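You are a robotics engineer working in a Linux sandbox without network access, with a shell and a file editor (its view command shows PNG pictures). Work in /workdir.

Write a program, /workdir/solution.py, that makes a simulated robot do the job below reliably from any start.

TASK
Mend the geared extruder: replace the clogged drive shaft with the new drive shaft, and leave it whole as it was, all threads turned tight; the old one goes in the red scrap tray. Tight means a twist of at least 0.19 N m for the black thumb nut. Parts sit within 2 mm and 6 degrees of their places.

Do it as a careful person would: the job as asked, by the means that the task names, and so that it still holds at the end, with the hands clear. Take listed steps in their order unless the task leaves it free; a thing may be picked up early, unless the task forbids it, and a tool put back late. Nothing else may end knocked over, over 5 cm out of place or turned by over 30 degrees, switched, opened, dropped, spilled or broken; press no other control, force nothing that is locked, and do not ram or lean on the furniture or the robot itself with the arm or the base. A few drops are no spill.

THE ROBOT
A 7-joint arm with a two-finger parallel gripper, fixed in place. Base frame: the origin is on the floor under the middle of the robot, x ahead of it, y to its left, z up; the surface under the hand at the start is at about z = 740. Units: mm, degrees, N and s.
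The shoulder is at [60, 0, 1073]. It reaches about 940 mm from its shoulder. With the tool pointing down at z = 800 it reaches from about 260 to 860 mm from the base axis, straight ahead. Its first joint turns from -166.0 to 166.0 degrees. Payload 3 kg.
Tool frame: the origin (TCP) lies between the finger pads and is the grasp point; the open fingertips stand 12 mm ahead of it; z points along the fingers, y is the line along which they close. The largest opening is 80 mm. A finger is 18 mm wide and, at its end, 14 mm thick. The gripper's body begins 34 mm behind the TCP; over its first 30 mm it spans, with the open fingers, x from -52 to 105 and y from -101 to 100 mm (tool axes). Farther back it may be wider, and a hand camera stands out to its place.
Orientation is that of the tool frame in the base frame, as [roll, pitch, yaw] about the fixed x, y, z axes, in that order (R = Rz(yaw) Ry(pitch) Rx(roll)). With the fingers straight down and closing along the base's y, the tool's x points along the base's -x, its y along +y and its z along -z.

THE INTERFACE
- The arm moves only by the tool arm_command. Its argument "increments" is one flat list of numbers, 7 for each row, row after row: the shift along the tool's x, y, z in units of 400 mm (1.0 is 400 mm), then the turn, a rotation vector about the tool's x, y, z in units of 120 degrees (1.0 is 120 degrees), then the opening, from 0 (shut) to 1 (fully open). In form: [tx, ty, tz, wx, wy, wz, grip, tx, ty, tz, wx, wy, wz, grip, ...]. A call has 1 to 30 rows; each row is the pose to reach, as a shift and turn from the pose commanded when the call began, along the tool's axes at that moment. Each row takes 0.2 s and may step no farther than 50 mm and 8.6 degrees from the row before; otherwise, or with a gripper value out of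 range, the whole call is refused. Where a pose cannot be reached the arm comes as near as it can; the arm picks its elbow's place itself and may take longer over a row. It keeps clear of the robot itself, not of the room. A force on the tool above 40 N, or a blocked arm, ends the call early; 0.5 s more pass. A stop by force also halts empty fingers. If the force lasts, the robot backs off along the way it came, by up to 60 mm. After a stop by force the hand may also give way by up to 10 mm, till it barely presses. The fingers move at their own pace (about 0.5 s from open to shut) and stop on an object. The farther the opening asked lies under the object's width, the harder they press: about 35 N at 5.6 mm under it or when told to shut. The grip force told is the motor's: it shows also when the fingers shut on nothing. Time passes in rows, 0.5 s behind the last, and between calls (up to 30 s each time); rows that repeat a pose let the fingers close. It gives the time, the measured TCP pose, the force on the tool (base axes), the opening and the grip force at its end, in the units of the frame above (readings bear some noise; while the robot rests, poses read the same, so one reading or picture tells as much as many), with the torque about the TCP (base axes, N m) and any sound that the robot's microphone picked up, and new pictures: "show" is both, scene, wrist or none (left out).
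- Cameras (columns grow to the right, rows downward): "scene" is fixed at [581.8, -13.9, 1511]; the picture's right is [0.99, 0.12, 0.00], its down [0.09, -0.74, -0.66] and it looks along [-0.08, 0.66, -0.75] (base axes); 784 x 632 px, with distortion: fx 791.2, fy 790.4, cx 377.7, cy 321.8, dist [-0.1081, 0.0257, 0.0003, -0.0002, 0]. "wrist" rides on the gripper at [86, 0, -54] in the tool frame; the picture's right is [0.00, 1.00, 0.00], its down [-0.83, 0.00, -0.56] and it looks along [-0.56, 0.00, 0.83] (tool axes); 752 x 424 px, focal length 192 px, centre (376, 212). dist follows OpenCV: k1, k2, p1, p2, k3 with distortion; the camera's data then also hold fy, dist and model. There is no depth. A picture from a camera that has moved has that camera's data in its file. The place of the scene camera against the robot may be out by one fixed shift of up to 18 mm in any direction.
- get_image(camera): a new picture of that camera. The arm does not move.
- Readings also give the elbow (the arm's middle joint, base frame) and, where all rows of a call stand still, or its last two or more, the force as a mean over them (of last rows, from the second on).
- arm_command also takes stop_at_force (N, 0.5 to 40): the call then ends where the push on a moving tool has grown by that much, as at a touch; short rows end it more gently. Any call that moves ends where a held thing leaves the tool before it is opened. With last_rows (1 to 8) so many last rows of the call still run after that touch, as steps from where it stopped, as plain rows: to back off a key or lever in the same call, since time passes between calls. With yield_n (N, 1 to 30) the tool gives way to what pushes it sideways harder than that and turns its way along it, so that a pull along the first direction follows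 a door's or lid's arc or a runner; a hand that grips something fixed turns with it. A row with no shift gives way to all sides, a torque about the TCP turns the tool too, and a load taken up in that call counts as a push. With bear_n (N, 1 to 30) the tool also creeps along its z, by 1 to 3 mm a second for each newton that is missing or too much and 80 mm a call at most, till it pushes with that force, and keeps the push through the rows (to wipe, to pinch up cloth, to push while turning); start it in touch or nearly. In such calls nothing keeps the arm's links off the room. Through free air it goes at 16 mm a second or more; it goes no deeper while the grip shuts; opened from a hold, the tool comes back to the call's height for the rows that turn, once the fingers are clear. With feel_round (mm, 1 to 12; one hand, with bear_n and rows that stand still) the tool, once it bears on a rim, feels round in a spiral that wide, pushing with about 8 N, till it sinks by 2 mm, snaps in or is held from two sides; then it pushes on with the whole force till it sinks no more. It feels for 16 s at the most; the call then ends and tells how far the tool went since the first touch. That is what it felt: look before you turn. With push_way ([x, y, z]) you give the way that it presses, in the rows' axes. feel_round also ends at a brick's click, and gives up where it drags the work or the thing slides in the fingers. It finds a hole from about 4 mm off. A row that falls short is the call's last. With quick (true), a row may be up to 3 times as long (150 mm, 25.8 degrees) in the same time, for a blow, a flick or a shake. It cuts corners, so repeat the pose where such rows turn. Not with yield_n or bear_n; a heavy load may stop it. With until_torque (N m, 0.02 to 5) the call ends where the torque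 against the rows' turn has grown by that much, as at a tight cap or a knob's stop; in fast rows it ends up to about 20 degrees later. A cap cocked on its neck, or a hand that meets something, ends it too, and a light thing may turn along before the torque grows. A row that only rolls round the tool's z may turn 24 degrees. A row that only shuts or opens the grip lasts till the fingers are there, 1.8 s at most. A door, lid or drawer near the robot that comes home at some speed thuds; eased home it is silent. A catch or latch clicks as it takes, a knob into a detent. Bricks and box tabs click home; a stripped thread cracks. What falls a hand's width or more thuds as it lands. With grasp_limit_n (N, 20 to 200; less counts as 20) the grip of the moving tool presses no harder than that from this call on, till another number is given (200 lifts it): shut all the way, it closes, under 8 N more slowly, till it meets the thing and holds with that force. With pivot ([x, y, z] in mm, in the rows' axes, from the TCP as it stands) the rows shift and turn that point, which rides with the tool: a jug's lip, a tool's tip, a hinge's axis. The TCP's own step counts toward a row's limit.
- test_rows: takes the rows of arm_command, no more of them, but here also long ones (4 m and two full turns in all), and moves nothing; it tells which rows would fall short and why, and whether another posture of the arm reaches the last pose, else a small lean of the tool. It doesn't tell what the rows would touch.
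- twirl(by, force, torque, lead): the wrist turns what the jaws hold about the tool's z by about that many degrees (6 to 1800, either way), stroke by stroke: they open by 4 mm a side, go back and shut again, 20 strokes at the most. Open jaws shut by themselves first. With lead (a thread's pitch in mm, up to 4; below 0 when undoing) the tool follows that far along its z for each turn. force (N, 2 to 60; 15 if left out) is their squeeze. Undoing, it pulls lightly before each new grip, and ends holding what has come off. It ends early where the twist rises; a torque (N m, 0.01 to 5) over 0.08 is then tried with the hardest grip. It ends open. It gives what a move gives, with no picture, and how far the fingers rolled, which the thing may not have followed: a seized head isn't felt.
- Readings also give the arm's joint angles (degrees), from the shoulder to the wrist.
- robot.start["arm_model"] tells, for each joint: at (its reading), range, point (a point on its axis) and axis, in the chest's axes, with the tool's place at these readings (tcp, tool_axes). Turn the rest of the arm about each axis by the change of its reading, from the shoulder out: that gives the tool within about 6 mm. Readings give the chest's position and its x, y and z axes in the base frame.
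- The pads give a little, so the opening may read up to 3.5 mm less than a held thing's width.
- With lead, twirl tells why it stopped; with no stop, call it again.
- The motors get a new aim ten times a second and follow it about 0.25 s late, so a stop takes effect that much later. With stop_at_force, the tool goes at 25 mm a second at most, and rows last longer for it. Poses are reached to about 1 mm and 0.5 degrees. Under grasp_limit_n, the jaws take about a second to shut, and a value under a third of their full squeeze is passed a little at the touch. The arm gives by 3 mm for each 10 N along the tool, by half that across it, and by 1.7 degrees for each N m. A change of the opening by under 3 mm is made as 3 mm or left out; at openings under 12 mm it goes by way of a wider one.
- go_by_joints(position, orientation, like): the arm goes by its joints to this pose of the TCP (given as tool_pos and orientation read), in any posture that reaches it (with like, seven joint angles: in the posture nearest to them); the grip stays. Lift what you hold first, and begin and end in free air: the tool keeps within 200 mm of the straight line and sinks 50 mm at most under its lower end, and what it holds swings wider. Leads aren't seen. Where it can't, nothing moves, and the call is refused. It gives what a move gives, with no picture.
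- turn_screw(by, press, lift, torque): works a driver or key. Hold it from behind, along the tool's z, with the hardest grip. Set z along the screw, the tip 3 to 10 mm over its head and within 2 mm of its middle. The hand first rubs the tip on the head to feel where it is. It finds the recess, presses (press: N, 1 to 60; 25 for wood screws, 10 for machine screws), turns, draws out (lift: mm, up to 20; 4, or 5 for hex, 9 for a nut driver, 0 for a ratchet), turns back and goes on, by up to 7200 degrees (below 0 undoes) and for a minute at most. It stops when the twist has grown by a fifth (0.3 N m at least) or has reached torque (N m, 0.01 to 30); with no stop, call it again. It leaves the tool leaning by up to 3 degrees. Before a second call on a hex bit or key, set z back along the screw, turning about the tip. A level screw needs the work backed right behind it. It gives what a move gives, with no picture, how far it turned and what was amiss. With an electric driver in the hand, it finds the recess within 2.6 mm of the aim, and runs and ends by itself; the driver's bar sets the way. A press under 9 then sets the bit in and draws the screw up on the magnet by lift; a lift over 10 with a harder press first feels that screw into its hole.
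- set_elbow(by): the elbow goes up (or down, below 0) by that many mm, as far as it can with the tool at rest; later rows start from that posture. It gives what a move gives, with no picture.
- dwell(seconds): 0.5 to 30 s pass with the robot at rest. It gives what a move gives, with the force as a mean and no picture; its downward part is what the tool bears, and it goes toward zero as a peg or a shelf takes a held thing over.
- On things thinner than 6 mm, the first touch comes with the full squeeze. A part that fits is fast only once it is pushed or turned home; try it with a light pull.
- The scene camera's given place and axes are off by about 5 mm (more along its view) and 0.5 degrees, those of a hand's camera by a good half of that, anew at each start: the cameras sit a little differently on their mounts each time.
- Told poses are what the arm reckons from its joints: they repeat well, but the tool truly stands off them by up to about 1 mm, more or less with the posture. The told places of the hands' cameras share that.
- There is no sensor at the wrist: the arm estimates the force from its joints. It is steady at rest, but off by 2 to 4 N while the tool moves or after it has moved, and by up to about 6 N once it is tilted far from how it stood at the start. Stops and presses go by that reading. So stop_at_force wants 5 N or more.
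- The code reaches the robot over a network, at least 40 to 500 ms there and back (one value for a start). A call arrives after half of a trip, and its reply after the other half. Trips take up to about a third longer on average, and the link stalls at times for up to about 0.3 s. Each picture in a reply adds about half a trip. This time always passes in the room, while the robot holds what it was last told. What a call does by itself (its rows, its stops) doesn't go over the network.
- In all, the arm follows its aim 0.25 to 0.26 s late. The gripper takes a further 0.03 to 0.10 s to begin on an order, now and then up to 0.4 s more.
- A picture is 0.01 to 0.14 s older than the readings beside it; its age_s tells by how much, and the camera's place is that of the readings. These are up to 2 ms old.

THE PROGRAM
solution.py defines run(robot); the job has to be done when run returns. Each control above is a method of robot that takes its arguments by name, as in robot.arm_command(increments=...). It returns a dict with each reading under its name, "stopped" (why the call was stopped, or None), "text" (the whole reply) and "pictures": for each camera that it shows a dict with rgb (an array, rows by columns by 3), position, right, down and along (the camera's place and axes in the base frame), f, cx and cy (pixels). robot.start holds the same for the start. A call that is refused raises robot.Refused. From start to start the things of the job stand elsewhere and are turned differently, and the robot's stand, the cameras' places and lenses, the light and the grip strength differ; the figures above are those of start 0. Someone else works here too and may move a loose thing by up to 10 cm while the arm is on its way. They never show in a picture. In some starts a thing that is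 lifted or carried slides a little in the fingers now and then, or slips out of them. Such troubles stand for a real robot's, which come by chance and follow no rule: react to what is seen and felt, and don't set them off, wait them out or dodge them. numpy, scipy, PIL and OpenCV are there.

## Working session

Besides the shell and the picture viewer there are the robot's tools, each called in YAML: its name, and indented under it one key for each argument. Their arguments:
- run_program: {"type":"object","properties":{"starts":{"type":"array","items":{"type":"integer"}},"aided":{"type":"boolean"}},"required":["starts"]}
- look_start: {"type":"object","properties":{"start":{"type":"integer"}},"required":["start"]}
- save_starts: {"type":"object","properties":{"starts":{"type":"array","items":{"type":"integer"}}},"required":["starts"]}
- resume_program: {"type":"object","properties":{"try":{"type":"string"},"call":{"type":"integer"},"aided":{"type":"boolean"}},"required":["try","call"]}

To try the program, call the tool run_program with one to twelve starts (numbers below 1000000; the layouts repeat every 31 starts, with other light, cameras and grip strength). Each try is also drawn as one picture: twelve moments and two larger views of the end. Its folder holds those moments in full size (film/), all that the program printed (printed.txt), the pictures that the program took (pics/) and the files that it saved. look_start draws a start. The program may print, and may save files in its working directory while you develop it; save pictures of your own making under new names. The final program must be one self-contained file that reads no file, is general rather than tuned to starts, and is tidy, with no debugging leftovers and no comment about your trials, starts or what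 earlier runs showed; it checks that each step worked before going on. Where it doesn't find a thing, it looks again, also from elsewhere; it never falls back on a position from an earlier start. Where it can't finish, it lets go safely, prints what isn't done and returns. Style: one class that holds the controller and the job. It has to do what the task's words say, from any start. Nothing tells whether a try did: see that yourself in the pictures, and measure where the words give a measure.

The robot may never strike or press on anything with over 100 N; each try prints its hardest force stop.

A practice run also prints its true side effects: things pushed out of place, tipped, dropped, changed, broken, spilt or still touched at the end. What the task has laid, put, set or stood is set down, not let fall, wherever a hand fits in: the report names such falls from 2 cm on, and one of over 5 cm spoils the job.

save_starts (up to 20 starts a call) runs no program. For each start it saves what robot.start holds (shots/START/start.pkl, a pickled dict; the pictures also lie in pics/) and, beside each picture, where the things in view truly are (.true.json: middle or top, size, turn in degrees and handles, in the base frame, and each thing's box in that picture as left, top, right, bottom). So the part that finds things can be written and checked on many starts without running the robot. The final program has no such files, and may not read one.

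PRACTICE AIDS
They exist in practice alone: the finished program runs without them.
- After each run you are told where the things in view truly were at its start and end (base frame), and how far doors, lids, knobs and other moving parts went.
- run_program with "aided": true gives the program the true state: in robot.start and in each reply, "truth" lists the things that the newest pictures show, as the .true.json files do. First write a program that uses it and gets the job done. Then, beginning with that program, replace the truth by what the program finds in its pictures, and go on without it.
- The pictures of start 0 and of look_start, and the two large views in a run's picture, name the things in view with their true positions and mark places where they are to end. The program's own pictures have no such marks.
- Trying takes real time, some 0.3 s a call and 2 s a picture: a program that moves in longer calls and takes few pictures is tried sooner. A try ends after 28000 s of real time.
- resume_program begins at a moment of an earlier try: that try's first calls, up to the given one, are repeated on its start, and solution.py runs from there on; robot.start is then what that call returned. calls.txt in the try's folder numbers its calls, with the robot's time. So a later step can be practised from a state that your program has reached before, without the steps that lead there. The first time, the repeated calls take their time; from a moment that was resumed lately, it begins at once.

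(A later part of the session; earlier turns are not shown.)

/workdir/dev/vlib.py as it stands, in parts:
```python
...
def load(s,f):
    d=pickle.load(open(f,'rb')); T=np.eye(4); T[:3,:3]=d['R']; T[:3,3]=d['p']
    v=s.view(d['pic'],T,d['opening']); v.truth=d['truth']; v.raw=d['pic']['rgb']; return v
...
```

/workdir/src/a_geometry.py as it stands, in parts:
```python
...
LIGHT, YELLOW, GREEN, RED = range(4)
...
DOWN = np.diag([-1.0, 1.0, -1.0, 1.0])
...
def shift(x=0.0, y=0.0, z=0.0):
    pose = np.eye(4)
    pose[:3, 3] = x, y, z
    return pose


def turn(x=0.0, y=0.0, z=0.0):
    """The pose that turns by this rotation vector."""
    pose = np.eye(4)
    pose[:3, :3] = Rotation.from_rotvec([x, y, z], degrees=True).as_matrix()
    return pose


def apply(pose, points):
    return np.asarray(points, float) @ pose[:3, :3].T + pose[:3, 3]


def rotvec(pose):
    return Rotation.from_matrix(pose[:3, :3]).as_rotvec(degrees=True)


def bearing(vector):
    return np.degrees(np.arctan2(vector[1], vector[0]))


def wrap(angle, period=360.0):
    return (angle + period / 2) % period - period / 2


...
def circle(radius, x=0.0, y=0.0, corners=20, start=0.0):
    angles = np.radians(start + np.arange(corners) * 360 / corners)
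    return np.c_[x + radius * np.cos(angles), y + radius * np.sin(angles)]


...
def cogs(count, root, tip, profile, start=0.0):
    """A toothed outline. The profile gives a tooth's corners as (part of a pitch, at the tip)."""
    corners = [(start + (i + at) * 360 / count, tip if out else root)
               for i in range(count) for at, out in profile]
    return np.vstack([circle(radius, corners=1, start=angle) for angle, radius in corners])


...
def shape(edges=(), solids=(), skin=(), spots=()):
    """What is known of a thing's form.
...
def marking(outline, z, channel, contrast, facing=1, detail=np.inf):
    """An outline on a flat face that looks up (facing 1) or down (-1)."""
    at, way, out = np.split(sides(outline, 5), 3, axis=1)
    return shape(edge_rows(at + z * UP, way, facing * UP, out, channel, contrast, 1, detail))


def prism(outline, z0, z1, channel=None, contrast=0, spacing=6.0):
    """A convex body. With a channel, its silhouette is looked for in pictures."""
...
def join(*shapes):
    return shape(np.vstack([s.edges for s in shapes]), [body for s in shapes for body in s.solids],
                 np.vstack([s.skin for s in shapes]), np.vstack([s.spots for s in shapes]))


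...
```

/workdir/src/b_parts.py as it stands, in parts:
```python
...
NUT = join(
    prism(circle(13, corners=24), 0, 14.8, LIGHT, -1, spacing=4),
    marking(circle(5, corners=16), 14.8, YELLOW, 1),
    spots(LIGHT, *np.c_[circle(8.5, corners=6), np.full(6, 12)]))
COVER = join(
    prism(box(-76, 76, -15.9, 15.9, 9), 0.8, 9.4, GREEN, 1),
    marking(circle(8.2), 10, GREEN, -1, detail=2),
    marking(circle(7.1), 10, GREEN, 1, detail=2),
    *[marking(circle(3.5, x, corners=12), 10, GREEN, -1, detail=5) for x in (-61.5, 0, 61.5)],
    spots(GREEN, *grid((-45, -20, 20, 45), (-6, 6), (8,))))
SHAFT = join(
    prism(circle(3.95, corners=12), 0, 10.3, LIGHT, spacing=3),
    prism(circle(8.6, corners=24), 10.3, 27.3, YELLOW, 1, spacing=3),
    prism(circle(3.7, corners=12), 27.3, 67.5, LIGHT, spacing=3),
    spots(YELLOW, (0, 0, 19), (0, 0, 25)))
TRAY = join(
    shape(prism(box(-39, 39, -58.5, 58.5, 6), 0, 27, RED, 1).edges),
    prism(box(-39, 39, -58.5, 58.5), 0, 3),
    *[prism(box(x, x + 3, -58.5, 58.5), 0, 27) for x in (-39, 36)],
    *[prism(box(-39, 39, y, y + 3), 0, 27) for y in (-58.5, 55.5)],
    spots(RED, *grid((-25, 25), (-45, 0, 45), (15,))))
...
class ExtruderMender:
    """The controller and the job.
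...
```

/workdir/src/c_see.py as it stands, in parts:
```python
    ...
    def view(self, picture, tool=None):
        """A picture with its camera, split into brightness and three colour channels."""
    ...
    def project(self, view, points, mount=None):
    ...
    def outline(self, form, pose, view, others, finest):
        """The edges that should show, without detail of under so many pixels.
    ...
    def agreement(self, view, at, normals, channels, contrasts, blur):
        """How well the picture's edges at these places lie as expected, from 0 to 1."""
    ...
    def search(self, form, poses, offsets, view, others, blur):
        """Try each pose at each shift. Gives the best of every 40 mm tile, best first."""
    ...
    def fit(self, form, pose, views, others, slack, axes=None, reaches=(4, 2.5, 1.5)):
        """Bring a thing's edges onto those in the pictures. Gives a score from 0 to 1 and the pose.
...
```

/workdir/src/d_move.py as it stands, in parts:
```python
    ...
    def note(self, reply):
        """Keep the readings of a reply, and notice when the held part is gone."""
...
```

```bash
cd /workdir; head -24 runs/027_start0/log.txt | cut -c1-200; echo; grep -v "move>follow" runs/027_start16/log.txt | cut -c1-210
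```

```text
1 t10    swing_to>swing go_by [   0.4 -169.9  260.1] q7 3.7 F [1.4, 1.0, 1.2] op 80.0  
2 t11    move>follow arm_c [  -0.2 -170.4  190.1] q7 3.7 F [0.5, 0.9, 0.9] op 80.0  
4 t15    move>follow arm_c [ 20.1   0.  124.5] q7 80.3 F [0.4, -0.3, 1.6] op 80.0  
6 t20    move>follow arm_c [-15.    0.3 125.4] q7 -54.3 F [0.8, -0.7, 0.2] op 80.0  
7 t21    move>follow arm_c [-19.5  -0.1 125.1] q7 -74.5 F [-0.3, 0.3, 0.7] op 80.0  
9 t25    move>follow arm_c [ -0.2  20.1 125.4] q7 3.4 F [1.5, -0.8, 0.8] op 80.0  
11 t26    move>follow arm_c [ -0.2   0.1 110.2] q7 3.2 F [-0.1, -0.5, 1.2] op 36.0  
12 t30    lower>follow arm_c [-0.1 -0.1 64.5] q7 3.7 F [0.2, 0.7, 1.2] op 36.0  
13 t32    move>follow arm_c [  0.4   0.2 101. ] q7 3.7 F [1.1, 1.7, 0.8] op 36.0  
13 t32 SPOT scrap tray False [0.03, 0.03, 0.02, 0.01, 0.02, 0.01, 0.02, 0.01]  
13 t32 SPOT scrap tray False [0.0, 0.0, 0.0, 0.0, 0.0, 0.0, 0.0, 0.0]  
13 t32 SPOT scrap tray False [0.0, 0.0, 0.0, 0.0, 0.0, 0.0, 0.0, 0.0]  
13 t32 SPOT scrap tray True [0.47, 0.46, 0.47, 0.39, 0.3, 0.25, 0.3, 0.4] [204.7  15.7   0. ] yaw -179.3 lean 0.0 err [ 0.8 -8.4 77.3] true yaw 3 tilt 0
13 t32 SPOT new drive shaft False [0.2, 0.0, 0.16, 0.0, 0.0, 0.0, 0.1, 0.0]  
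13 t32 SPOT new drive shaft False [0.15, 0.15, 0.08, 0.22, 0.19, 0.15]  
13 t32 SPOT new drive shaft False [0.16, 0.17, 0.17, 0.18, 0.18, 0.17, 0.17, 0.16]  
13 t32 SPOT new drive shaft True [0.34, 0.28, 0.38, 0.38, 0.2, 0.05, 0.27, 0.01] [261.9 -15.   10.6] yaw -100.9 lean 95.3 err [429.3 127.8  36.7] true yaw 22 tilt 0
13 t32 FRAME [559.1  558.74 804.3 ] -47.77 [ -1.84   4.61 -61.45   0.41  -1.62   2.35]
13 t32 CARRY big gear park
14 t51    move>follow arm_c [ -0.2   0.  116.4] q7 6.5 F [1.7, 0.3, 0.7] op 36.0  
15 t51 CONFIRM big gear True [0.53, 0.53, 0.53] [ 0.5 -0.3 56. ] yaw 0.1 lean 0.0 err [ 0.8 -0.4 64.8] true yaw 3 tilt 0
16 t52    move>follow arm_c [  0.7  -0.2 117.4] q7 6.1 F [-0.1, 0.1, 0.4] op 36.0  
17 t53    move>follow arm_c [  0.8  -0.4 116.2] q7 5.8 F [0.5, -0.1, -0.4] op 36.0  
18 t54    move>follow arm_c [ -0.4  -0.  117.4] q7 6.6 F [-0.7, 0.0, 0.3] op 36.0  

1 t11    swing_to>swing go_by [   0.6 -169.9  259.9] q7 -6.0 F [0.7, 1.1, 0.3] op 80.0  
12 t31    lower>follow arm_c [-0.1  0.  83.9] q7 4.7 F [0.3, 0.6, 0.4] op 35.9 stopped in row 12: the force on the tool changed by as much  
13 t32 SPOT scrap tray False [0.2, 0.2, 0.09, 0.11, 0.16, 0.2, 0.17, 0.21]  
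13 t32 SPOT scrap tray True [0.65, 0.64, 0.65, 0.65, 0.65, 0.63, 0.65, 0.64] [205.9  15.7   0. ] yaw -0.7 lean 0.0 err [ 0.5  0.5 13. ] true yaw -0 tilt 0
13 t32 SPOT new drive shaft False [0.2, 0.19, 0.28, 0.27, 0.28, 0.21, 0.17, 0.19]  
13 t32 SPOT new drive shaft True [0.42, 0.39, 0.2, 0.34, 0.4, 0.42, 0.34, 0.43] [263.2 -16.8  10.6] yaw -172.7 lean 103.6 err [507.9   6.1 -32.6] true yaw 130 tilt 0
13 t32 FRAME [ 99.55 689.78 740.  ] 0.01 [ 4.23 -1.39 -3.4   0.34  0.12  0.16]
13 t32 CARRY big gear park
14 t32 CONFIRM big gear True [0.6, 0.6, 0.6] [ 0.4 -0.1 56. ] yaw -0.0 lean 0.0 err [-0.1 -0.4  0.5] true yaw -0 tilt 0
18 t49    lower>follow arm_c [ 0.8  0.1 80.3] q7 4.7 F [-0.5, -0.1, 0.9] op 35.9  
19 t50    pick>set_jaws arm_c [ 0.8 -0.2 80.9] q7 4.3 F [-0.9, -0.3, 0.8] op 21.1  
23 t56 GRIP big gear [0.11, 0.51, 0.51, 0.51] moved [0.5 0.  6.1] [-0.   0.2  0.3] err [-0.5 -1.   0.8] true yaw -0 tilt 0
25 t59    lower>follow arm_c [   0.2 -103.5   30.8] q7 6.7 F [-0.8, 0.4, 2.0] op 21.0 stopped in row 7: the force on the tool changed by as much a 
26 t61    release>set_jaws arm_c [   0.3 -103.4   30.8] q7 6.7 F [-1.1, 0.6, 1.3] op 36.0  
27 t62 CARRY left thumb nut park
30 t65 CONFIRM left thumb nut True [0.39, 0.35] [-62.2  -0.4  56. ] yaw -0.0 lean 0.0 err [-0.7 -0.7  0.5] true yaw -0 tilt 0
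34 t72    lower>follow arm_c [-63.1  -0.8  69.5] q7 11.0 F [0.5, 0.1, 1.0] op 41.0  
35 t137    pick>unscrew twirl [-61.6   0.3  72.5] q7 -190.3 F [-1.3, 1.1, 0.8] op 41.6  ['fingers rolled: -940.0']
36 t209    pick>unscrew twirl [-61.2   0.1  74.8] q7 -191.1 F [-1.6, 0.3, 0.9] op 41.6  ['fingers rolled: -900.0']
37 t239    pick>unscrew twirl [-61.7   0.3  81.2] q7 -191.5 F [0.9, 0.9, -0.7] op 26.5 it has come off its thread and is still held ['fingers rolled: -360.0']
38 t241    pick>set_jaws arm_c [-61.7   0.3  81.2] q7 -191.5 F [0.8, 0.9, -0.5] op 26.3  
43 t252 GRIP left thumb nut [0.29, 0.27, 0.25, 0.26] moved [-11.    0.8   6.1] [ 0.1  2.2 -0. ] err [ 4.2 10.5 -6.5] true yaw 157 tilt 1
45 t256    lower>follow arm_c [ -83.9 -101.    14. ] q7 37.4 F [0.0, -0.2, 3.3] op 26.3  
46 t258    release>set_jaws arm_c [ -84.2 -101.    12.9] q7 37.4 F [0.3, 0.1, -0.3] op 41.3  
47 t259 CARRY right thumb nut park
50 t262 CONFIRM right thumb nut True [0.33, 0.31] [62.1 -0.1 56. ] yaw -0.0 lean 0.0 err [-0.3 -0.3  0.5] true yaw -0 tilt 0
54 t269    lower>follow arm_c [62.3 -0.2 69.7] q7 15.3 F [-1.5, 0.5, 0.6] op 41.3  
55 t334    pick>unscrew twirl [62.6  0.2 72.2] q7 -187.3 F [-0.7, -0.5, 1.2] op 41.0  ['fingers rolled: -940.0']
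56 t407    pick>unscrew twirl [62.4  0.2 74.2] q7 -187.6 F [-0.7, 0.1, 1.2] op 41.0  ['fingers rolled: -900.0']
57 t438    pick>unscrew twirl [62.8  0.1 80.5] q7 -187.9 F [0.5, 0.9, -0.4] op 25.9 it has come off its thread and is still held ['fingers rolled: -360.0']
58 t440    pick>set_jaws arm_c [62.8  0.2 80.5] q7 -187.9 F [0.5, 1.2, -0.3] op 25.8  
63 t450 GRIP right thumb nut [0.2, 0.18, 0.2, 0.22] moved [0. 0. 0.] [ 0.  0. -0.] err [ 0.1 -0.2  1.5] true yaw -169 tilt 0
65 t454    lower>follow arm_c [ 80.3 -89.2  15.4] q7 6.2 F [-0.4, 0.0, 0.4] op 25.6 stopped in row 6: the force on the tool changed by as much a 
66 t455    release>set_jaws arm_c [ 80.  -89.7  15.2] q7 6.2 F [-0.6, 1.1, 0.4] op 40.6  
67 t456 CARRY bearing cover park
70 t461 CONFIRM bearing cover True [0.42, 0.42, 0.43] [ 0.7 -0.1 46. ] yaw 0.0 lean 0.0 err [ 0.3 -0.3  0. ] true yaw -0 tilt 0
72 t466    lower>follow arm_c [37.2 -0.1 58.9] q7 85.0 F [-0.1, 2.0, 1.8] op 45.6  
73 t468    pick>set_jaws arm_c [37.2 -0.1 58.9] q7 85.0 F [0.1, 1.9, 1.7] op 31.7  
77 t479 GRIP bearing cover [0.36, 0.36, 0.36, 0.36] moved [0.3 0.1 0.2] [-0.  -0.   0.2] err [ 0.1 -0.2 -0.1] true yaw 30 tilt 0
79 t483    lower>follow arm_c [ 132.4 -131.    12.9] q7 48.2 F [-0.8, 0.3, 1.5] op 31.7 stopped in row 9: the force on the tool changed by as much a 
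80 t484    release>set_jaws arm_c [ 132.4 -131.    12.9] q7 48.2 F [-0.7, 0.1, 1.1] op 45.7  
81 t486 CARRY clogged drive shaft scrap
84 t489 CONFIRM clogged drive shaft True [0.53, 0.54] [ 0.7  0.4 16. ] yaw -0.0 lean 0.0 err [0.3 0.2 0.5] true yaw -0 tilt 0
88 t496    lower>follow arm_c [ 0.9  0.  72.4] q7 21.7 F [-0.6, 1.5, 0.9] op 21.7  
89 t498    pick>set_jaws arm_c [ 0.9  0.  72.4] q7 21.7 F [-0.5, 1.3, 1.0] op 6.8  
93 t504 CONFIRM scrap tray True [0.49, 0.51, 0.51] [205.3  17.7   0. ] yaw 0.4 lean 0.0 err [-0.1  2.6 13. ] true yaw -0 tilt 0
97 t507 GRIP clogged drive shaft [0.37, 0.35, 0.37, 0.24] moved [ 1.6  1.3 -1.2] [ 1.2 -0.3  0. ] err [-0.4 -1.3  0.8] true yaw 1 tilt 35
99 t513    lower>follow arm_c [206.9  20.3  52.2] q7 -13.9 F [1.4, -1.5, 2.7] op 6.2 stopped in row 16: the force on the tool changed by as much  
100 t514    release>set_jaws arm_c [207.   20.3  52.2] q7 -13.9 F [1.4, -1.3, 1.9] op 21.2  
104 t519 SPOT clogged drive shaft True [0.35, 0.27, 0.27, 0.27, 0.25, 0.24, 0.28, 0.11] [206.1  49.4  17. ] yaw 91.0 lean 90.5 err [-0.4 -1.3  3.6] true yaw 2 tilt 90
104 t519 CARRY new drive shaft fit_shaft
```

```bash
cd /workdir; cat > dev/t0.py <<'E'
import pickle,json,glob,time,sys
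exec(''.join(open(f).read() for f in sorted(glob.glob('/workdir/src/[a-f]_*.py'))))
np.set_printoptions(suppress=True,precision=2,linewidth=170)
class Fake:
    class Refused(Exception): pass
def records(run):
    f=open(f'/workdir/runs/{run}/rec.pkl','rb'); out=[]
    while True:
        try: out.append(pickle.load(f))
        except EOFError: return out
def setup(run):
    """a mender with the frame and mount of that try, and its wrist views by call number"""
    rec=records(run); r=Fake(); r.start=rec[0][2]; m=ExtruderMender(r); views={}
    log=open(f'/workdir/runs/{run}/log.txt').read(); k=re.search(r'FRAME \[(.*?)\] (\S+) \[(.*?)\]',log)
    if k: m.frame=shift(*map(float,k[1].split()))@turn(z=float(k[2])); m.mount=np.array(k[3].split(),float)
    for i,(name,kw,o) in enumerate(rec):
        if isinstance(o,str) or name=='test_rows': continue
        if name=='get_image':
            if 'wrist' in o['pictures']:
                v=views[i]=m.view(o['pictures']['wrist'],m.tool); v.truth=o.get('truth'); v.opening=m.opening
        else: m.note(o)
    return m,views
def truth(m,v,key):
    return [(apply(inv(m.frame),t.get('centre',t.get('top'))).round(1),round(wrap(t['yaw']-bearing(m.frame[:2,0]))),t.get('tilt')) for t in v.truth if key in t['name']]
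def draw(s,items,view,scale=4,pad=15,others=(),dots=True):
    pts=[(s.project(view,s.outline(t,T,view,others,2)[0])) for t,T in items]; A=np.vstack(pts)
    if not len(A): return np.zeros((9,9,3),'u1')
    lo=np.maximum(A.min(0).astype(int)-pad,0); hi=np.minimum(A.max(0).astype(int)+pad,view.rgb.shape[1::-1])
    im=cv2.resize((255*(view.rgb[lo[1]:hi[1],lo[0]:hi[0]].clip(0,255)/255)**.6).astype('u1'),None,fx=scale,fy=scale,interpolation=cv2.INTER_CUBIC)
    if dots:
      for p in (A-lo+.5)*scale-.5: cv2.circle(im,tuple(np.rint(p).astype(int)),1,(255,0,255),-1)
    return im
def sheet(ims,out='/tmp/a.png',W=1400):
    rows=[];row=[];w=0
    for im in ims:
        im=im[:,:W]
        if w+im.shape[1]>W and row: rows.append(row);row=[];w=0
        row.append(im);w+=im.shape[1]
    rows.append(row); R=[]
    for row in rows:
        h=max(i.shape[0] for i in row); r=np.hstack([cv2.copyMakeBorder(i,0,h-i.shape[0],0,0,0) for i in row]); R.append(cv2.copyMakeBorder(r,0,0,0,W-r.shape[1],0))
    cv2.imwrite(out,np.vstack(R)[...,::-1])
E
cat > dev/t2.py <<'E'
from t0 import *
m,V=setup('027_start16'); print(list(V))
ims=[draw(m,[(NUT,m.frame@shift(-61.5,0,56))],V[30],6,8),draw(m,[(NUT,m.frame@shift(61.5,0,56))],V[50],6,8)]
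for k in(43,63): ims.append(draw(m,[(NUT,V[k].tool@inv(shift(z=14)@DOWN))],V[k],5,8))
ims.append(draw(m,[(SHAFT,V[97].tool@inv(shift(z=56)@DOWN))],V[97],4,12))
ims.append(draw(m,[(SHAFT,m.frame@shift(-230,-53))],V[3],8,8))
ims.append(draw(m,[(COVER,V[77].tool@inv(shift(36,0,13)@DOWN))],V[77],1.8,8))
ims.append(draw(m,[(TRAY,m.frame@shift(205,16))],V[104],3,8))
sheet(ims)
E
cd dev; python3 t2.py
```

```text
[3, 5, 8, 10, 14, 23, 30, 43, 50, 63, 70, 77, 84, 93, 97, 104]
```

View /tmp/a.png

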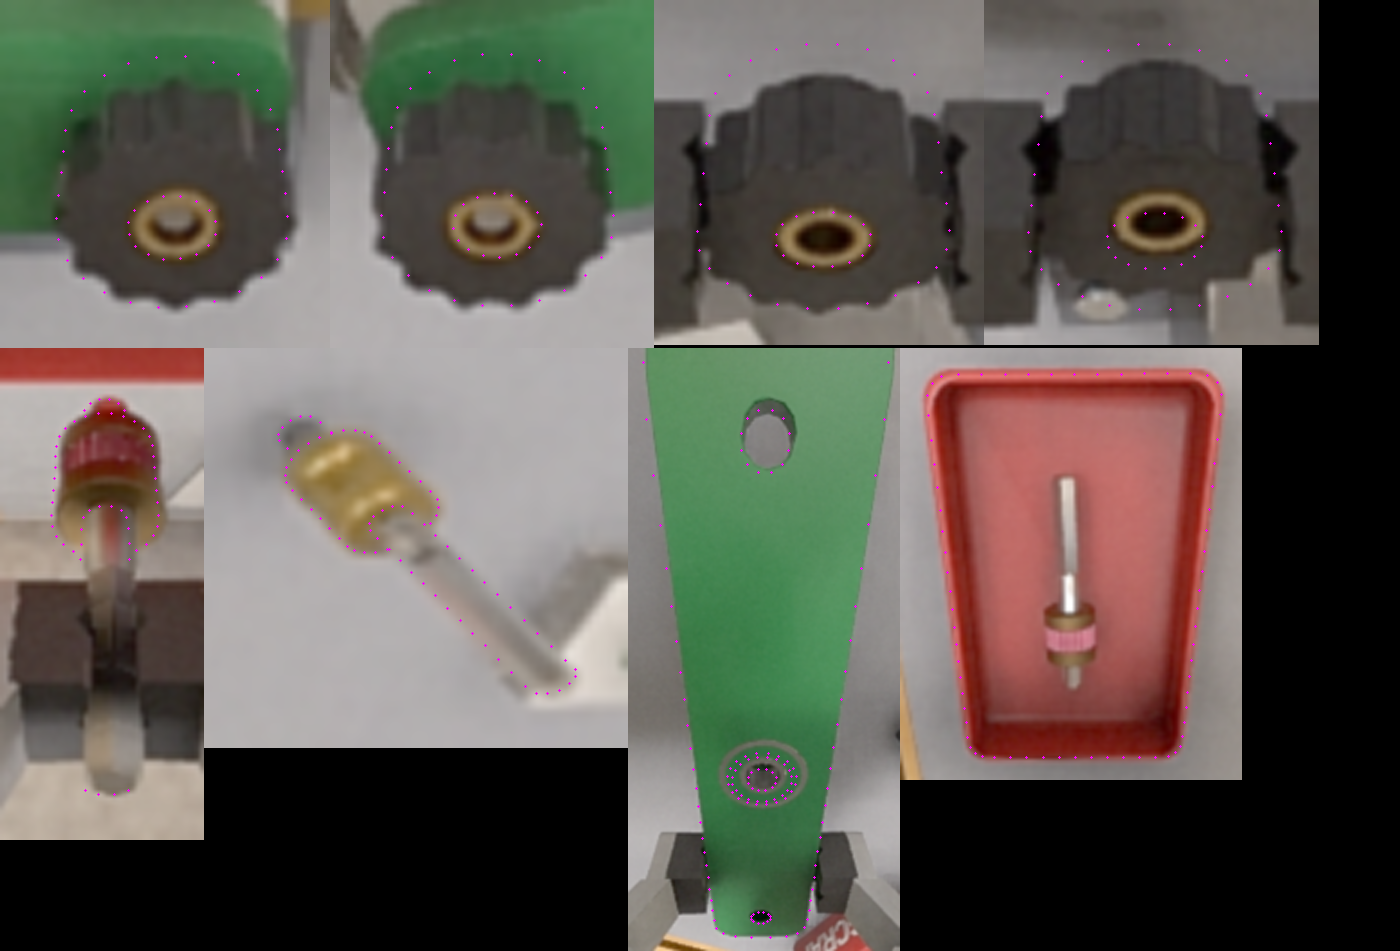

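```bash
cd /workdir/dev; cat > t3.py <<'E'
from t0 import *
from scipy.ndimage import map_coordinates as mc
m,V=setup('027_start16')
def strength(thing,T,v,occ=[]):
    P,n,ch,con=m.outline(thing,T,v,occ,0)
    if not len(P): return 0
    at=m.project(v,P)[None]+np.array([-.5,.5])[:,None,None]*n
    pr=np.stack([mc(v.rgb[...,c],[at[...,1],at[...,0]],order=1,mode='nearest') for c in range(3)],-1)
    return (norm(pr[1]-pr[0],axis=1)*m.agreement(v,at.mean(0),n,ch,con,0.7)).mean()
T=V[77].tool@inv(shift(36,0,13)@DOWN); T=m.fit(COVER,T,[V[77]],[],(1,.5,1,.3,2,.3),V[77].tool)[1]
for name,v,P in(('hand',V[77],T),('hover',V[70],m.frame@shift(.5,0,46))):
  for con in(-1,1):
    rs=np.arange(3,13,.25); print(name,con,[(float(r),round(strength(marking(circle(r),10,GREEN,con),P,v))) for r in rs if strength(marking(circle(r),10,GREEN,con),P,v)>3])
print([(x,[(r,round(strength(marking(circle(r,x,corners=12),10,GREEN,-1),T,V[77]))) for r in (3,3.25,3.5,3.75)]) for x in(-61,-61.5,-62)])
# nut
def nut(g): return join(prism(circle(g['r'],corners=24),g['z0'],g['z1'],LIGHT,-1,spacing=4),prism(circle(g['rb'],corners=20),g['zb'],g['z0'],LIGHT,-1,spacing=4),marking(circle(g['ro'],corners=16),g['z1'],YELLOW,1),marking(circle(g['ri'],corners=12),g['z1'],YELLOW,-1))
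g=dict(r=13,z0=5,z1=15,rb=9,zb=0,ro=5,ri=3.2)
D=[[V[30],m.frame@shift(-61.5,0,56),None],[V[50],m.frame@shift(61.5,0,56),None]]+[[V[k],V[k].tool@inv(shift(z=14)@DOWN),V[k].tool] for k in(43,63)]+[[V[k],m.frame@shift(x,0,56),None] for k in(5,8,10,14) for x in(-61.5,61.5)]
for it in range(4):
    for k,w in dict(rb=3,z0=3,r=.6,z1=.6,ro=.4,ri=.4).items():
        xs=g[k]+np.linspace(-w,w,13); f=np.array([sum(strength(nut({**g,k:x}),d[1],d[0]) for d in D) for x in xs])
        wt=np.maximum(f-(f.max()-.15*np.ptp(f)),0); g[k]=round(float((xs*wt).sum()/wt.sum()),2)
    sc=[]
    for d in D:
        s,d[1]=m.fit(nut(g),d[1],[d[0]],[],(1,1,0,0,0,0) if d[2] is None else (1,.3,1,0,0,0),d[2]); sc.append(s)
    print(g,np.round(sc,2))
print([(inv(m.frame)@d[1])[:3,3] if d[2] is None else (inv(d[2])@d[1])[:3,3] for d in D])
sheet([draw(m,[(nut(g),d[1])],d[0],5,6) for d in D[:7]])
E
python3 t3.py
```

```text
hand -1 [(4.5, 4), (4.75, 5), (5.0, 9), (5.25, 12), (5.5, 15), (5.75, 13), (6.0, 9), (6.25, 4), (10.0, 5), (10.25, 10), (10.5, 14), (10.75, 14), (11.0, 10), (11.25, 4)]
hand 1 [(4.0, 4), (4.25, 4), (8.5, 7), (8.75, 11), (9.0, 14), (9.25, 13), (9.5, 8)]
hover -1 [(4.25, 3), (4.5, 4), (4.75, 5), (5.0, 6), (5.25, 9), (5.5, 10), (5.75, 10), (6.0, 6), (6.25, 4), (10.25, 6), (10.5, 10), (10.75, 11), (11.0, 8), (11.25, 3)]
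hover 1 [(8.5, 6), (8.75, 10), (9.0, 11), (9.25, 9), (9.5, 4)]
[(-61, [(3, 8), (3.25, 8), (3.5, 8), (3.75, 5)]), (-61.5, [(3, 2), (3.25, 7), (3.5, 13), (3.75, 14)]), (-62, [(3, 3), (3.25, 6), (3.5, 8), (3.75, 9)])]
{'r': 13.04, 'z0': 4.81, 'z1': 14.61, 'rb': 8.04, 'zb': 0, 'ro': 4.96, 'ri': 2.94} [0.35 0.35 0.34 0.29 0.26 0.39 0.42 0.22 0.41 0.39 0.42 0.42]
{'r': 13.15, 'z0': 5.0, 'z1': 14.47, 'rb': 7.92, 'zb': 0, 'ro': 5.07, 'ri': 2.61} [0.37 0.36 0.34 0.33 0.31 0.39 0.4  0.27 0.42 0.43 0.4  0.43]
{'r': 13.2, 'z0': 5.04, 'z1': 14.4, 'rb': 7.83, 'zb': 0, 'ro': 5.07, 'ri': 2.61} [0.38 0.36 0.31 0.3  0.3  0.38 0.41 0.27 0.43 0.43 0.41 0.42]
{'r': 13.2, 'z0': 5.08, 'z1': 14.33, 'rb': 7.86, 'zb': 0, 'ro': 5.13, 'ri': 2.61} [0.38 0.37 0.33 0.31 0.3  0.38 0.39 0.28 0.43 0.42 0.43 0.42]
[array([-62.13,  -0.08,  56.  ]), array([62.19,  0.4 , 56.  ]), array([ 3.3 ,  0.34, 11.35]), array([ 2.73,  0.73, 13.85]), array([-60.89,   0.04,  56.  ]), array([61.81,  0.23, 56.  ]), array([-61.8 ,   0.19,  56.  ]), array([61.04,  0.08, 56.  ]), array([-61.66,   0.16,  56.  ]), array([61.41,  0.13, 56.  ]), array([-61.41,   0.29,  56.  ]), array([61.94,  0.22, 56.  ])]
```

View /tmp/a.png

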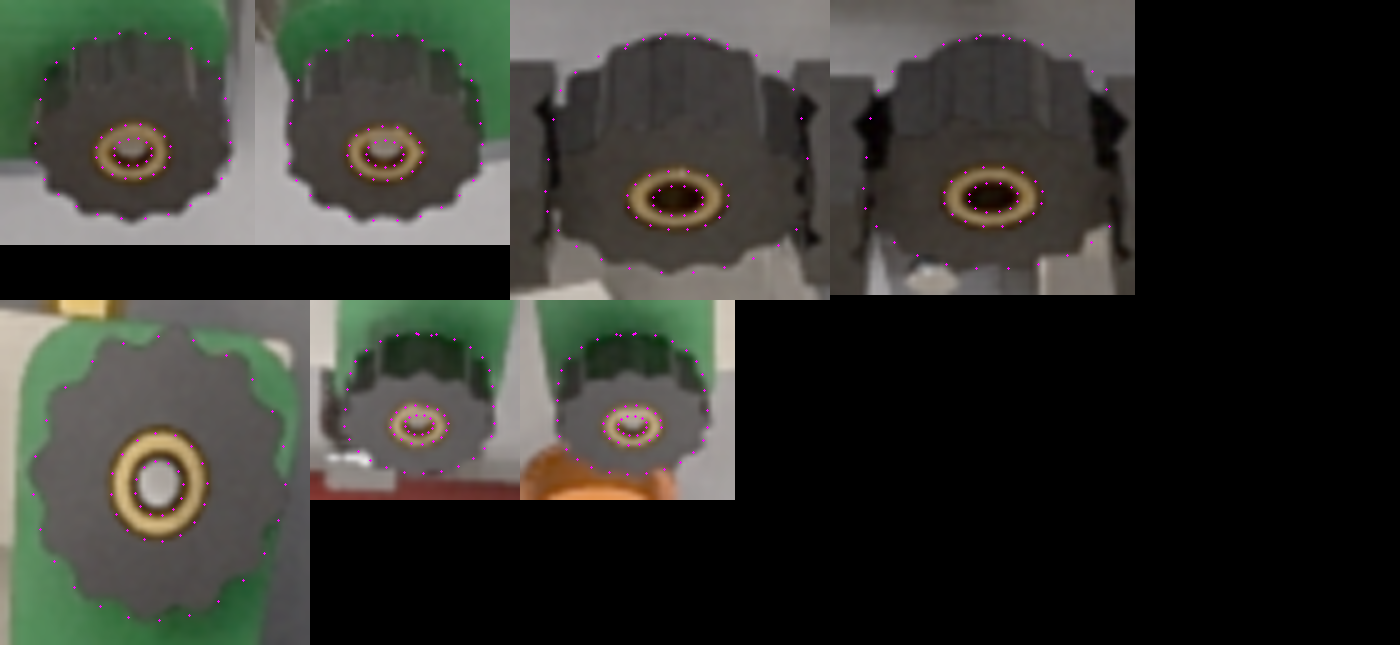

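```bash
cd /workdir/dev; cat > t4.py <<'E'
from t0 import *
from scipy.ndimage import map_coordinates as mc
m,V=setup('027_start16')
def strength(thing,T,v,occ=[]):
    P,n,ch,con=m.outline(thing,T,v,occ,0)
    if not len(P): return 0
    at=m.project(v,P)[None]+np.array([-.5,.5])[:,None,None]*n
    pr=np.stack([mc(v.rgb[...,c],[at[...,1],at[...,0]],order=1,mode='nearest') for c in range(3)],-1)
    return (norm(pr[1]-pr[0],axis=1)*m.agreement(v,at.mean(0),n,ch,con,0.7)).sum()/100
def nut(g):
    o=cogs(12,g['r0'],g['r1'],[(-g['a'],0),(-g['b'],1),(g['b'],1),(g['a'],0)])
    e=prism(o,g['z0'],g['z1'],LIGHT,-1,spacing=4).edges; e=e[np.abs(e[:,5])<.5]
    return join(shape(e),prism(circle(g['r0']+.3),g['z0'],g['z1']),prism(circle(g['rb']),0,g['z0']),marking(circle(g['ro'],corners=16),g['z1'],YELLOW,1))
g=dict(r0=12.4,r1=13.5,a=.38,b=.1,z0=5,z1=14.8,rb=8,ro=5)
D=[[V[30],m.frame@shift(-61.5,0,56),None],[V[50],m.frame@shift(61.5,0,56),None]]+[[V[k],V[k].tool@inv(shift(z=14)@DOWN),V[k].tool] for k in(43,63)]+[[V[k],m.frame@shift(x,0,56),None] for k in(5,8,10,14) for x in(-61.5,61.5)]
for it in range(5):
    sc=[]; N=nut(g)
    for d in D:
        f=[m.fit(N,d[1]@turn(z=y)@shift(z=z),[d[0]],[],(1,1,0,0,0,4) if d[2] is None else (.1,.3,3,0,0,4),d[2]) for y in (range(-15,15,5) if it==0 else [0]) for z in((0,2) if it==0 and d[2] is not None else (0,))]
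        s,d[1]=max(f,key=lambda x:x[0]); sc.append(s)
    for k,w in dict(r0=.6,r1=.6,a=.08,b=.07,z0=1.5,z1=.6,ro=.4).items():
        xs=g[k]+np.linspace(-w,w,13); f=np.array([sum(strength(nut({**g,k:x}),d[1],d[0]) for d in (D if k!='z1' else D[4:])) for x in xs])
        wt=np.maximum(f-(f.max()-.15*np.ptp(f)),0); g[k]=round(float((xs*wt).sum()/wt.sum()),2)
    g['a']=min(g['a'],.41); g['b']=max(g['b'],.08)
    print(g,np.round(sc,2))
for d in D: print((inv(m.frame)@d[1])[:3,3] if d[2] is None else ((inv(d[2])@d[1])[:3,3],(inv(d[2])@m.fit(nut(g),d[1],[d[0]],[],(2,.3,3,0,0,4),d[2])[1])[:3,3]),round(wrap(bearing((inv(m.frame)@d[1])[:2,0]),30),1),end=' ')
sheet([draw(m,[(nut(g),d[1])],d[0],5,6) for d in D[:7]])
E
python3 t4.py
```

```text
{'r0': 12.33, 'r1': 13.43, 'a': 0.41, 'b': 0.08, 'z0': 4.96, 'z1': 14.71, 'rb': 8, 'ro': 4.93} [0.55 0.62 0.48 0.42 0.49 0.49 0.61 0.41 0.63 0.62 0.63 0.63]
{'r0': 12.29, 'r1': 13.5, 'a': 0.41, 'b': 0.08, 'z0': 4.94, 'z1': 14.67, 'rb': 8, 'ro': 4.9} [0.56 0.62 0.45 0.42 0.43 0.49 0.62 0.35 0.67 0.65 0.65 0.63]
{'r0': 12.28, 'r1': 13.5, 'a': 0.41, 'b': 0.08, 'z0': 4.91, 'z1': 14.65, 'rb': 8, 'ro': 4.93} [0.56 0.62 0.45 0.42 0.48 0.49 0.61 0.38 0.67 0.65 0.65 0.62]
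{'r0': 12.29, 'r1': 13.49, 'a': 0.41, 'b': 0.08, 'z0': 4.88, 'z1': 14.61, 'rb': 8, 'ro': 4.91} [0.54 0.61 0.47 0.44 0.48 0.48 0.6  0.4  0.66 0.65 0.65 0.62]
{'r0': 12.29, 'r1': 13.51, 'a': 0.41, 'b': 0.08, 'z0': 4.87, 'z1': 14.58, 'rb': 8, 'ro': 4.93} [0.56 0.61 0.46 0.42 0.49 0.49 0.61 0.38 0.66 0.66 0.65 0.62]
[-61.97   0.    56.  ] -0.2 [62.23  0.25 56.  ] -0.0 (array([ 0.15,  0.21, 13.63]), array([ 0.46,  0.25, 13.41])) 7.3 (array([ 0.82,  0.43, 15.08]), array([ 0.84,  0.47, 15.07])) 10.6 [-61.31  -0.03  56.  ] -0.2 [61.95  0.17 56.  ] -0.1 [-61.93   0.14  56.  ] 0.2 [61.49  0.12 56.  ] -0.3 [-61.64   0.14  56.  ] -0.1 [61.36  0.18 56.  ] 0.1 [-61.24   0.23  56.  ] 0.1 [61.84  0.11 56.  ] 0.1 
```

View /tmp/a.png

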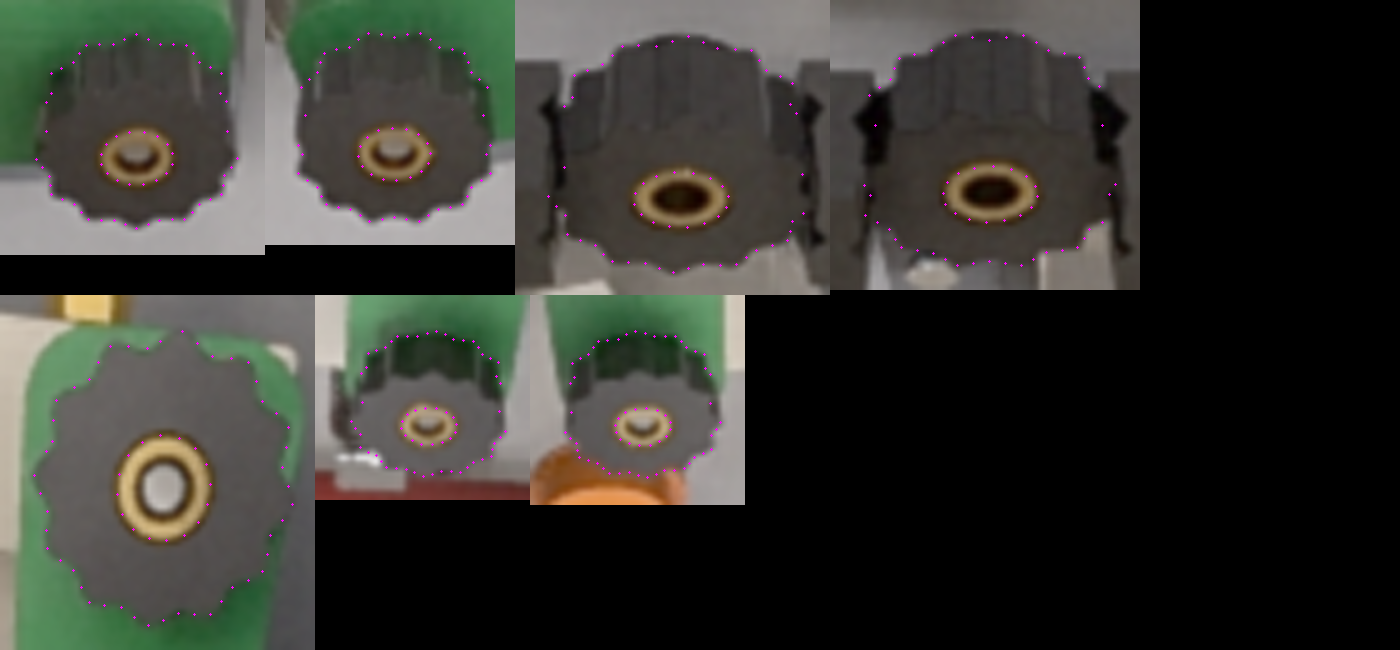

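```bash
cd /workdir/dev; cat > t5.py <<'E'
from t0 import *
rec=records('027_start16'); r=Fake(); r.start=rec[0][2]; m=ExtruderMender(r); cmd=None
for i,(name,kw,o) in enumerate(rec[1:105],1):
    if name=='get_image': continue
    before=m.tool; m.note(o)
    if name!='arm_command' or o['stopped'] or cmd is None: cmd=m.tool; print(i,'resync',name[:5]); continue
    row=np.array(kw['increments'][-7:]); cmd=cmd@shift(*row[:3]*400)@turn(*row[3:6]*120)
    if 9<i<35 or 66<i<100: print(i,len(kw['increments'])//7,'step',(before[:3,:3]@row[:3]*400).round(1),(row[3:6]*120).round(1),'err',(m.tool-cmd)[:3,3].round(1),rotvec(inv(cmd)@m.tool).round(1))
E
python3 t5.py | tr '\n' '|' | sed 's/|\([0-9]* [0-9]* step\)/\n\1/g'
```

```text
1 resync go_by
11 2 step [  0.2 -22.  -19.2] [0.  0.2 0.2] err [0.5 0.2 0.6] [-0.  -0.4  0. ]|12 resync arm_c
13 2 step [ 0.  0. 36.] [-0. -0.  0.] err [-0.1  0.2  0.3] [-0.   0.1  0. ]
15 2 step [ 0.5 -0.4  1.3] [-0.  -0.  -0.2] err [ 0.1 -0.1 -0.1] [-0.   0.1  0.2]
16 2 step [-0.2  0.3  0.4] [-0.  -0.  -0.2] err [-0.5  0.1 -1. ] [-0.   0.1 -0.2]
17 2 step [ 0.5 -0.3  0.9] [ 0.  -0.   0.3] err [-0.4 -0.2 -0.1] [-0.   0.1  0. ]
18 14 step [ -0.1   0.3 -36.9] [ 0.   0.  -0.2] err [ 0.1 -0.1 -0.8] [-0.   0.1  0.2]
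19 3 step [0. 0. 0.] [ 0.  0. -0.] err [ 0.1 -0.4 -0.2] [-0.   0.1 -0.3]
20 3 step [ 0.  0. 40.] [0. 0. 0.] err [-0.1 -0.4 -0.2] [-0.   0.1 -0.3]
21 6 step [  -0.2 -104.5   -0. ] [-0.  0.  0.] err [ 0.  -0.5  0.5] [-0.   0.1 -0.3]
22 4 step [  0.4   0.1 -61.1] [-0.  0.  0.] err [-0.  -0.9  0.9] [-0.   0.1 -0.3]
24 2 step [  0.    0.7 -15.3] [ 0.  -0.2 -0.3] err [ 0.  -1.1  0.3] [-0.   0.3 -0. ]|25 resync arm_c
26 3 step [-0. -0. -0.] [-0. -0. -0.] err [0.1 0.1 0. ] [0. 0. 0.]
27 2 step [-0.  0. 36.] [-0. -0. -0.] err [ 0.7 -0.8 -0.7] [0.  0.  0.1]
28 2 step [ 0.  -0.  39.9] [ 0. -0.  0.] err [ 0.  -0.5 -0.1] [0. 0. 0.]
29 5 step [-61.7 104.   -0.6] [-0.   0.   0.8] err [-0.2 -0.6  0.1] [ 0.1 -0.3  0.3]
31 2 step [-0.6 -0.4 -0.2] [-0.1  0.3 -0.3] err [ 1.  -0.3 -0.3] [0.1 0.  0.1]
32 2 step [-1.2 -0.3  0.4] [-0.  -0.3  0.2] err [ 0.3 -0.3 -0. ] [ 0.2 -0.4 -0.1]
33 2 step [ 0.7  0.  -0.3] [-0.1  0.4  0.2] err [0.9 0.  0.4] [ 0.2 -0.1  0.2]
34 14 step [ -0.7  -0.4 -36.4] [ 0.  -0.3 -0.3] err [ 0.2 -0.2 -0.1] [0.  0.  0.2]|35 resync twirl|36 resync twirl|37 resync twirl|55 resync twirl|56 resync twirl|57 resync twirl|65 resync arm_c
67 2 step [-0. -0. 36.] [0. 0. 0.] err [-0.6 -0.5 -0.3] [ 0.1  0.3 -0. ]
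68 3 step [-0.  -0.  43.9] [0. 0. 0.] err [-0.7 -0.2 -0.2] [ 0.1  0.4 -0. ]
69 13 step [-43.7  89.7  -0.1] [-0.5 -0.3 85.5] err [-0.8 -0.6 -1. ] [ 0.4 -0.3  0. ]
71 2 step [0.9 0.3 0.1] [-0.   0.2 -0. ] err [-1.  -0.6 -1. ] [ 0.4 -0.5 -0.1]
72 14 step [  0.2  -0.  -36. ] [0.  0.2 0.1] err [-0.2 -0.8 -1.1] [ 0.3 -0.2 -0.1]
73 3 step [-0.  0.  0.] [ 0. -0.  0.] err [-0.2 -0.8 -1.1] [ 0.3 -0.2 -0.1]
74 4 step [ 0.  0. 55.] [ 0. -0.  0.] err [-0.5 -0.4 -0.7] [ 0.3 -0.2 -0.1]
75 8 step [  94.6 -131.7   -0.4] [  0.2   0.1 -30. ] err [-0.1 -0.6  0.5] [0.2 0.  0.3]
76 4 step [ -0.1   0.4 -65.2] [ 0.1  0.  -0.4] err [-0.2 -0.9 -0.4] [0.2 0.  0.2]
78 2 step [  0.5   0.1 -19.9] [ 0.   0.  -0.1] err [-0.5 -1.   0.2] [ 0.2  0.  -0.2]|79 resync arm_c
80 3 step [-0.  0.  0.] [-0. -0.  0.] err [0. 0. 0.] [ 0. -0.  0.]
81 2 step [-0.  0. 36.] [-0. -0.  0.] err [ 0.1 -0.3  0.2] [0. 0. 0.]
82 3 step [ 0.  -0.  58.9] [-0. -0.  0.] err [0.2 0.1 0.2] [0. 0. 0.]
83 8 step [-132.6  130.9   -0. ] [  0.2  -0.2 -44.8] err [-0.3  0.2  0.2] [-0.1  0.2  0.2]
85 2 step [1.2 0.3 0. ] [ 0.1 -0.2 -0.2] err [-0.5  0.5  0.4] [ 0.1 -0.   0. ]
86 2 step [ 0.3 -0.2 -0.2] [-0.2  0.2  0.2] err [ 0.1 -0.3  0.3] [-0.1  0.1 -0.2]
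87 2 step [-0.6  0.8  0.1] [ 0.2 -0.1  0.2] err [-0.   0.4  0.2] [-0. -0.  0.]
88 13 step [  0.2  -0.6 -35.9] [-0.1  0.1 -0.2] err [0.2 0.  0.6] [ 0.1 -0.1  0.3]
89 3 step [-0.  0. -0.] [0. 0. 0.] err [0.2 0.  0.6] [ 0.1 -0.1  0.3]
90 4 step [-0.  -0.  65.8] [0. 0. 0.] err [ 0.1 -0.5 -0.5] [ 0.1 -0.1  0.3]
91 10 step [205.3  15.5   1.1] [ -4.4 -34.8 -14. ] err [ 0.5 -0.3  0.1] [-0.1 -0.1 -0.1]
92 4 step [ -0.4  -1.1 -50.2] [0.4 0.  0.3] err [ 0.2  0.4 -0.3] [-0.2  0.   0. ]
94 2 step [-0.3  1.5  0.4] [-0.5 -0.1 -1.1] err [0.5 0.4 0.4] [ 0.1 -0.2  0. ]
95 2 step [-0.3 -0.  -0.8] [-0.3  0.2 -0. ] err [ 0.  -0.2 -0.1] [ 0.  -0.1  0.3]
96 2 step [0.5 0.6 0.5] [ 0.  -0.1 -0.2] err [ 0.7 -0.4  0.2] [-0.3  0.   0.1]
98 2 step [ 0.5  2.2 -0.4] [-0.9  0.2  0.2] err [ 0.1 -0.1  0.5] [-0.   0.1 -0.2]|99 resync arm_c|
```

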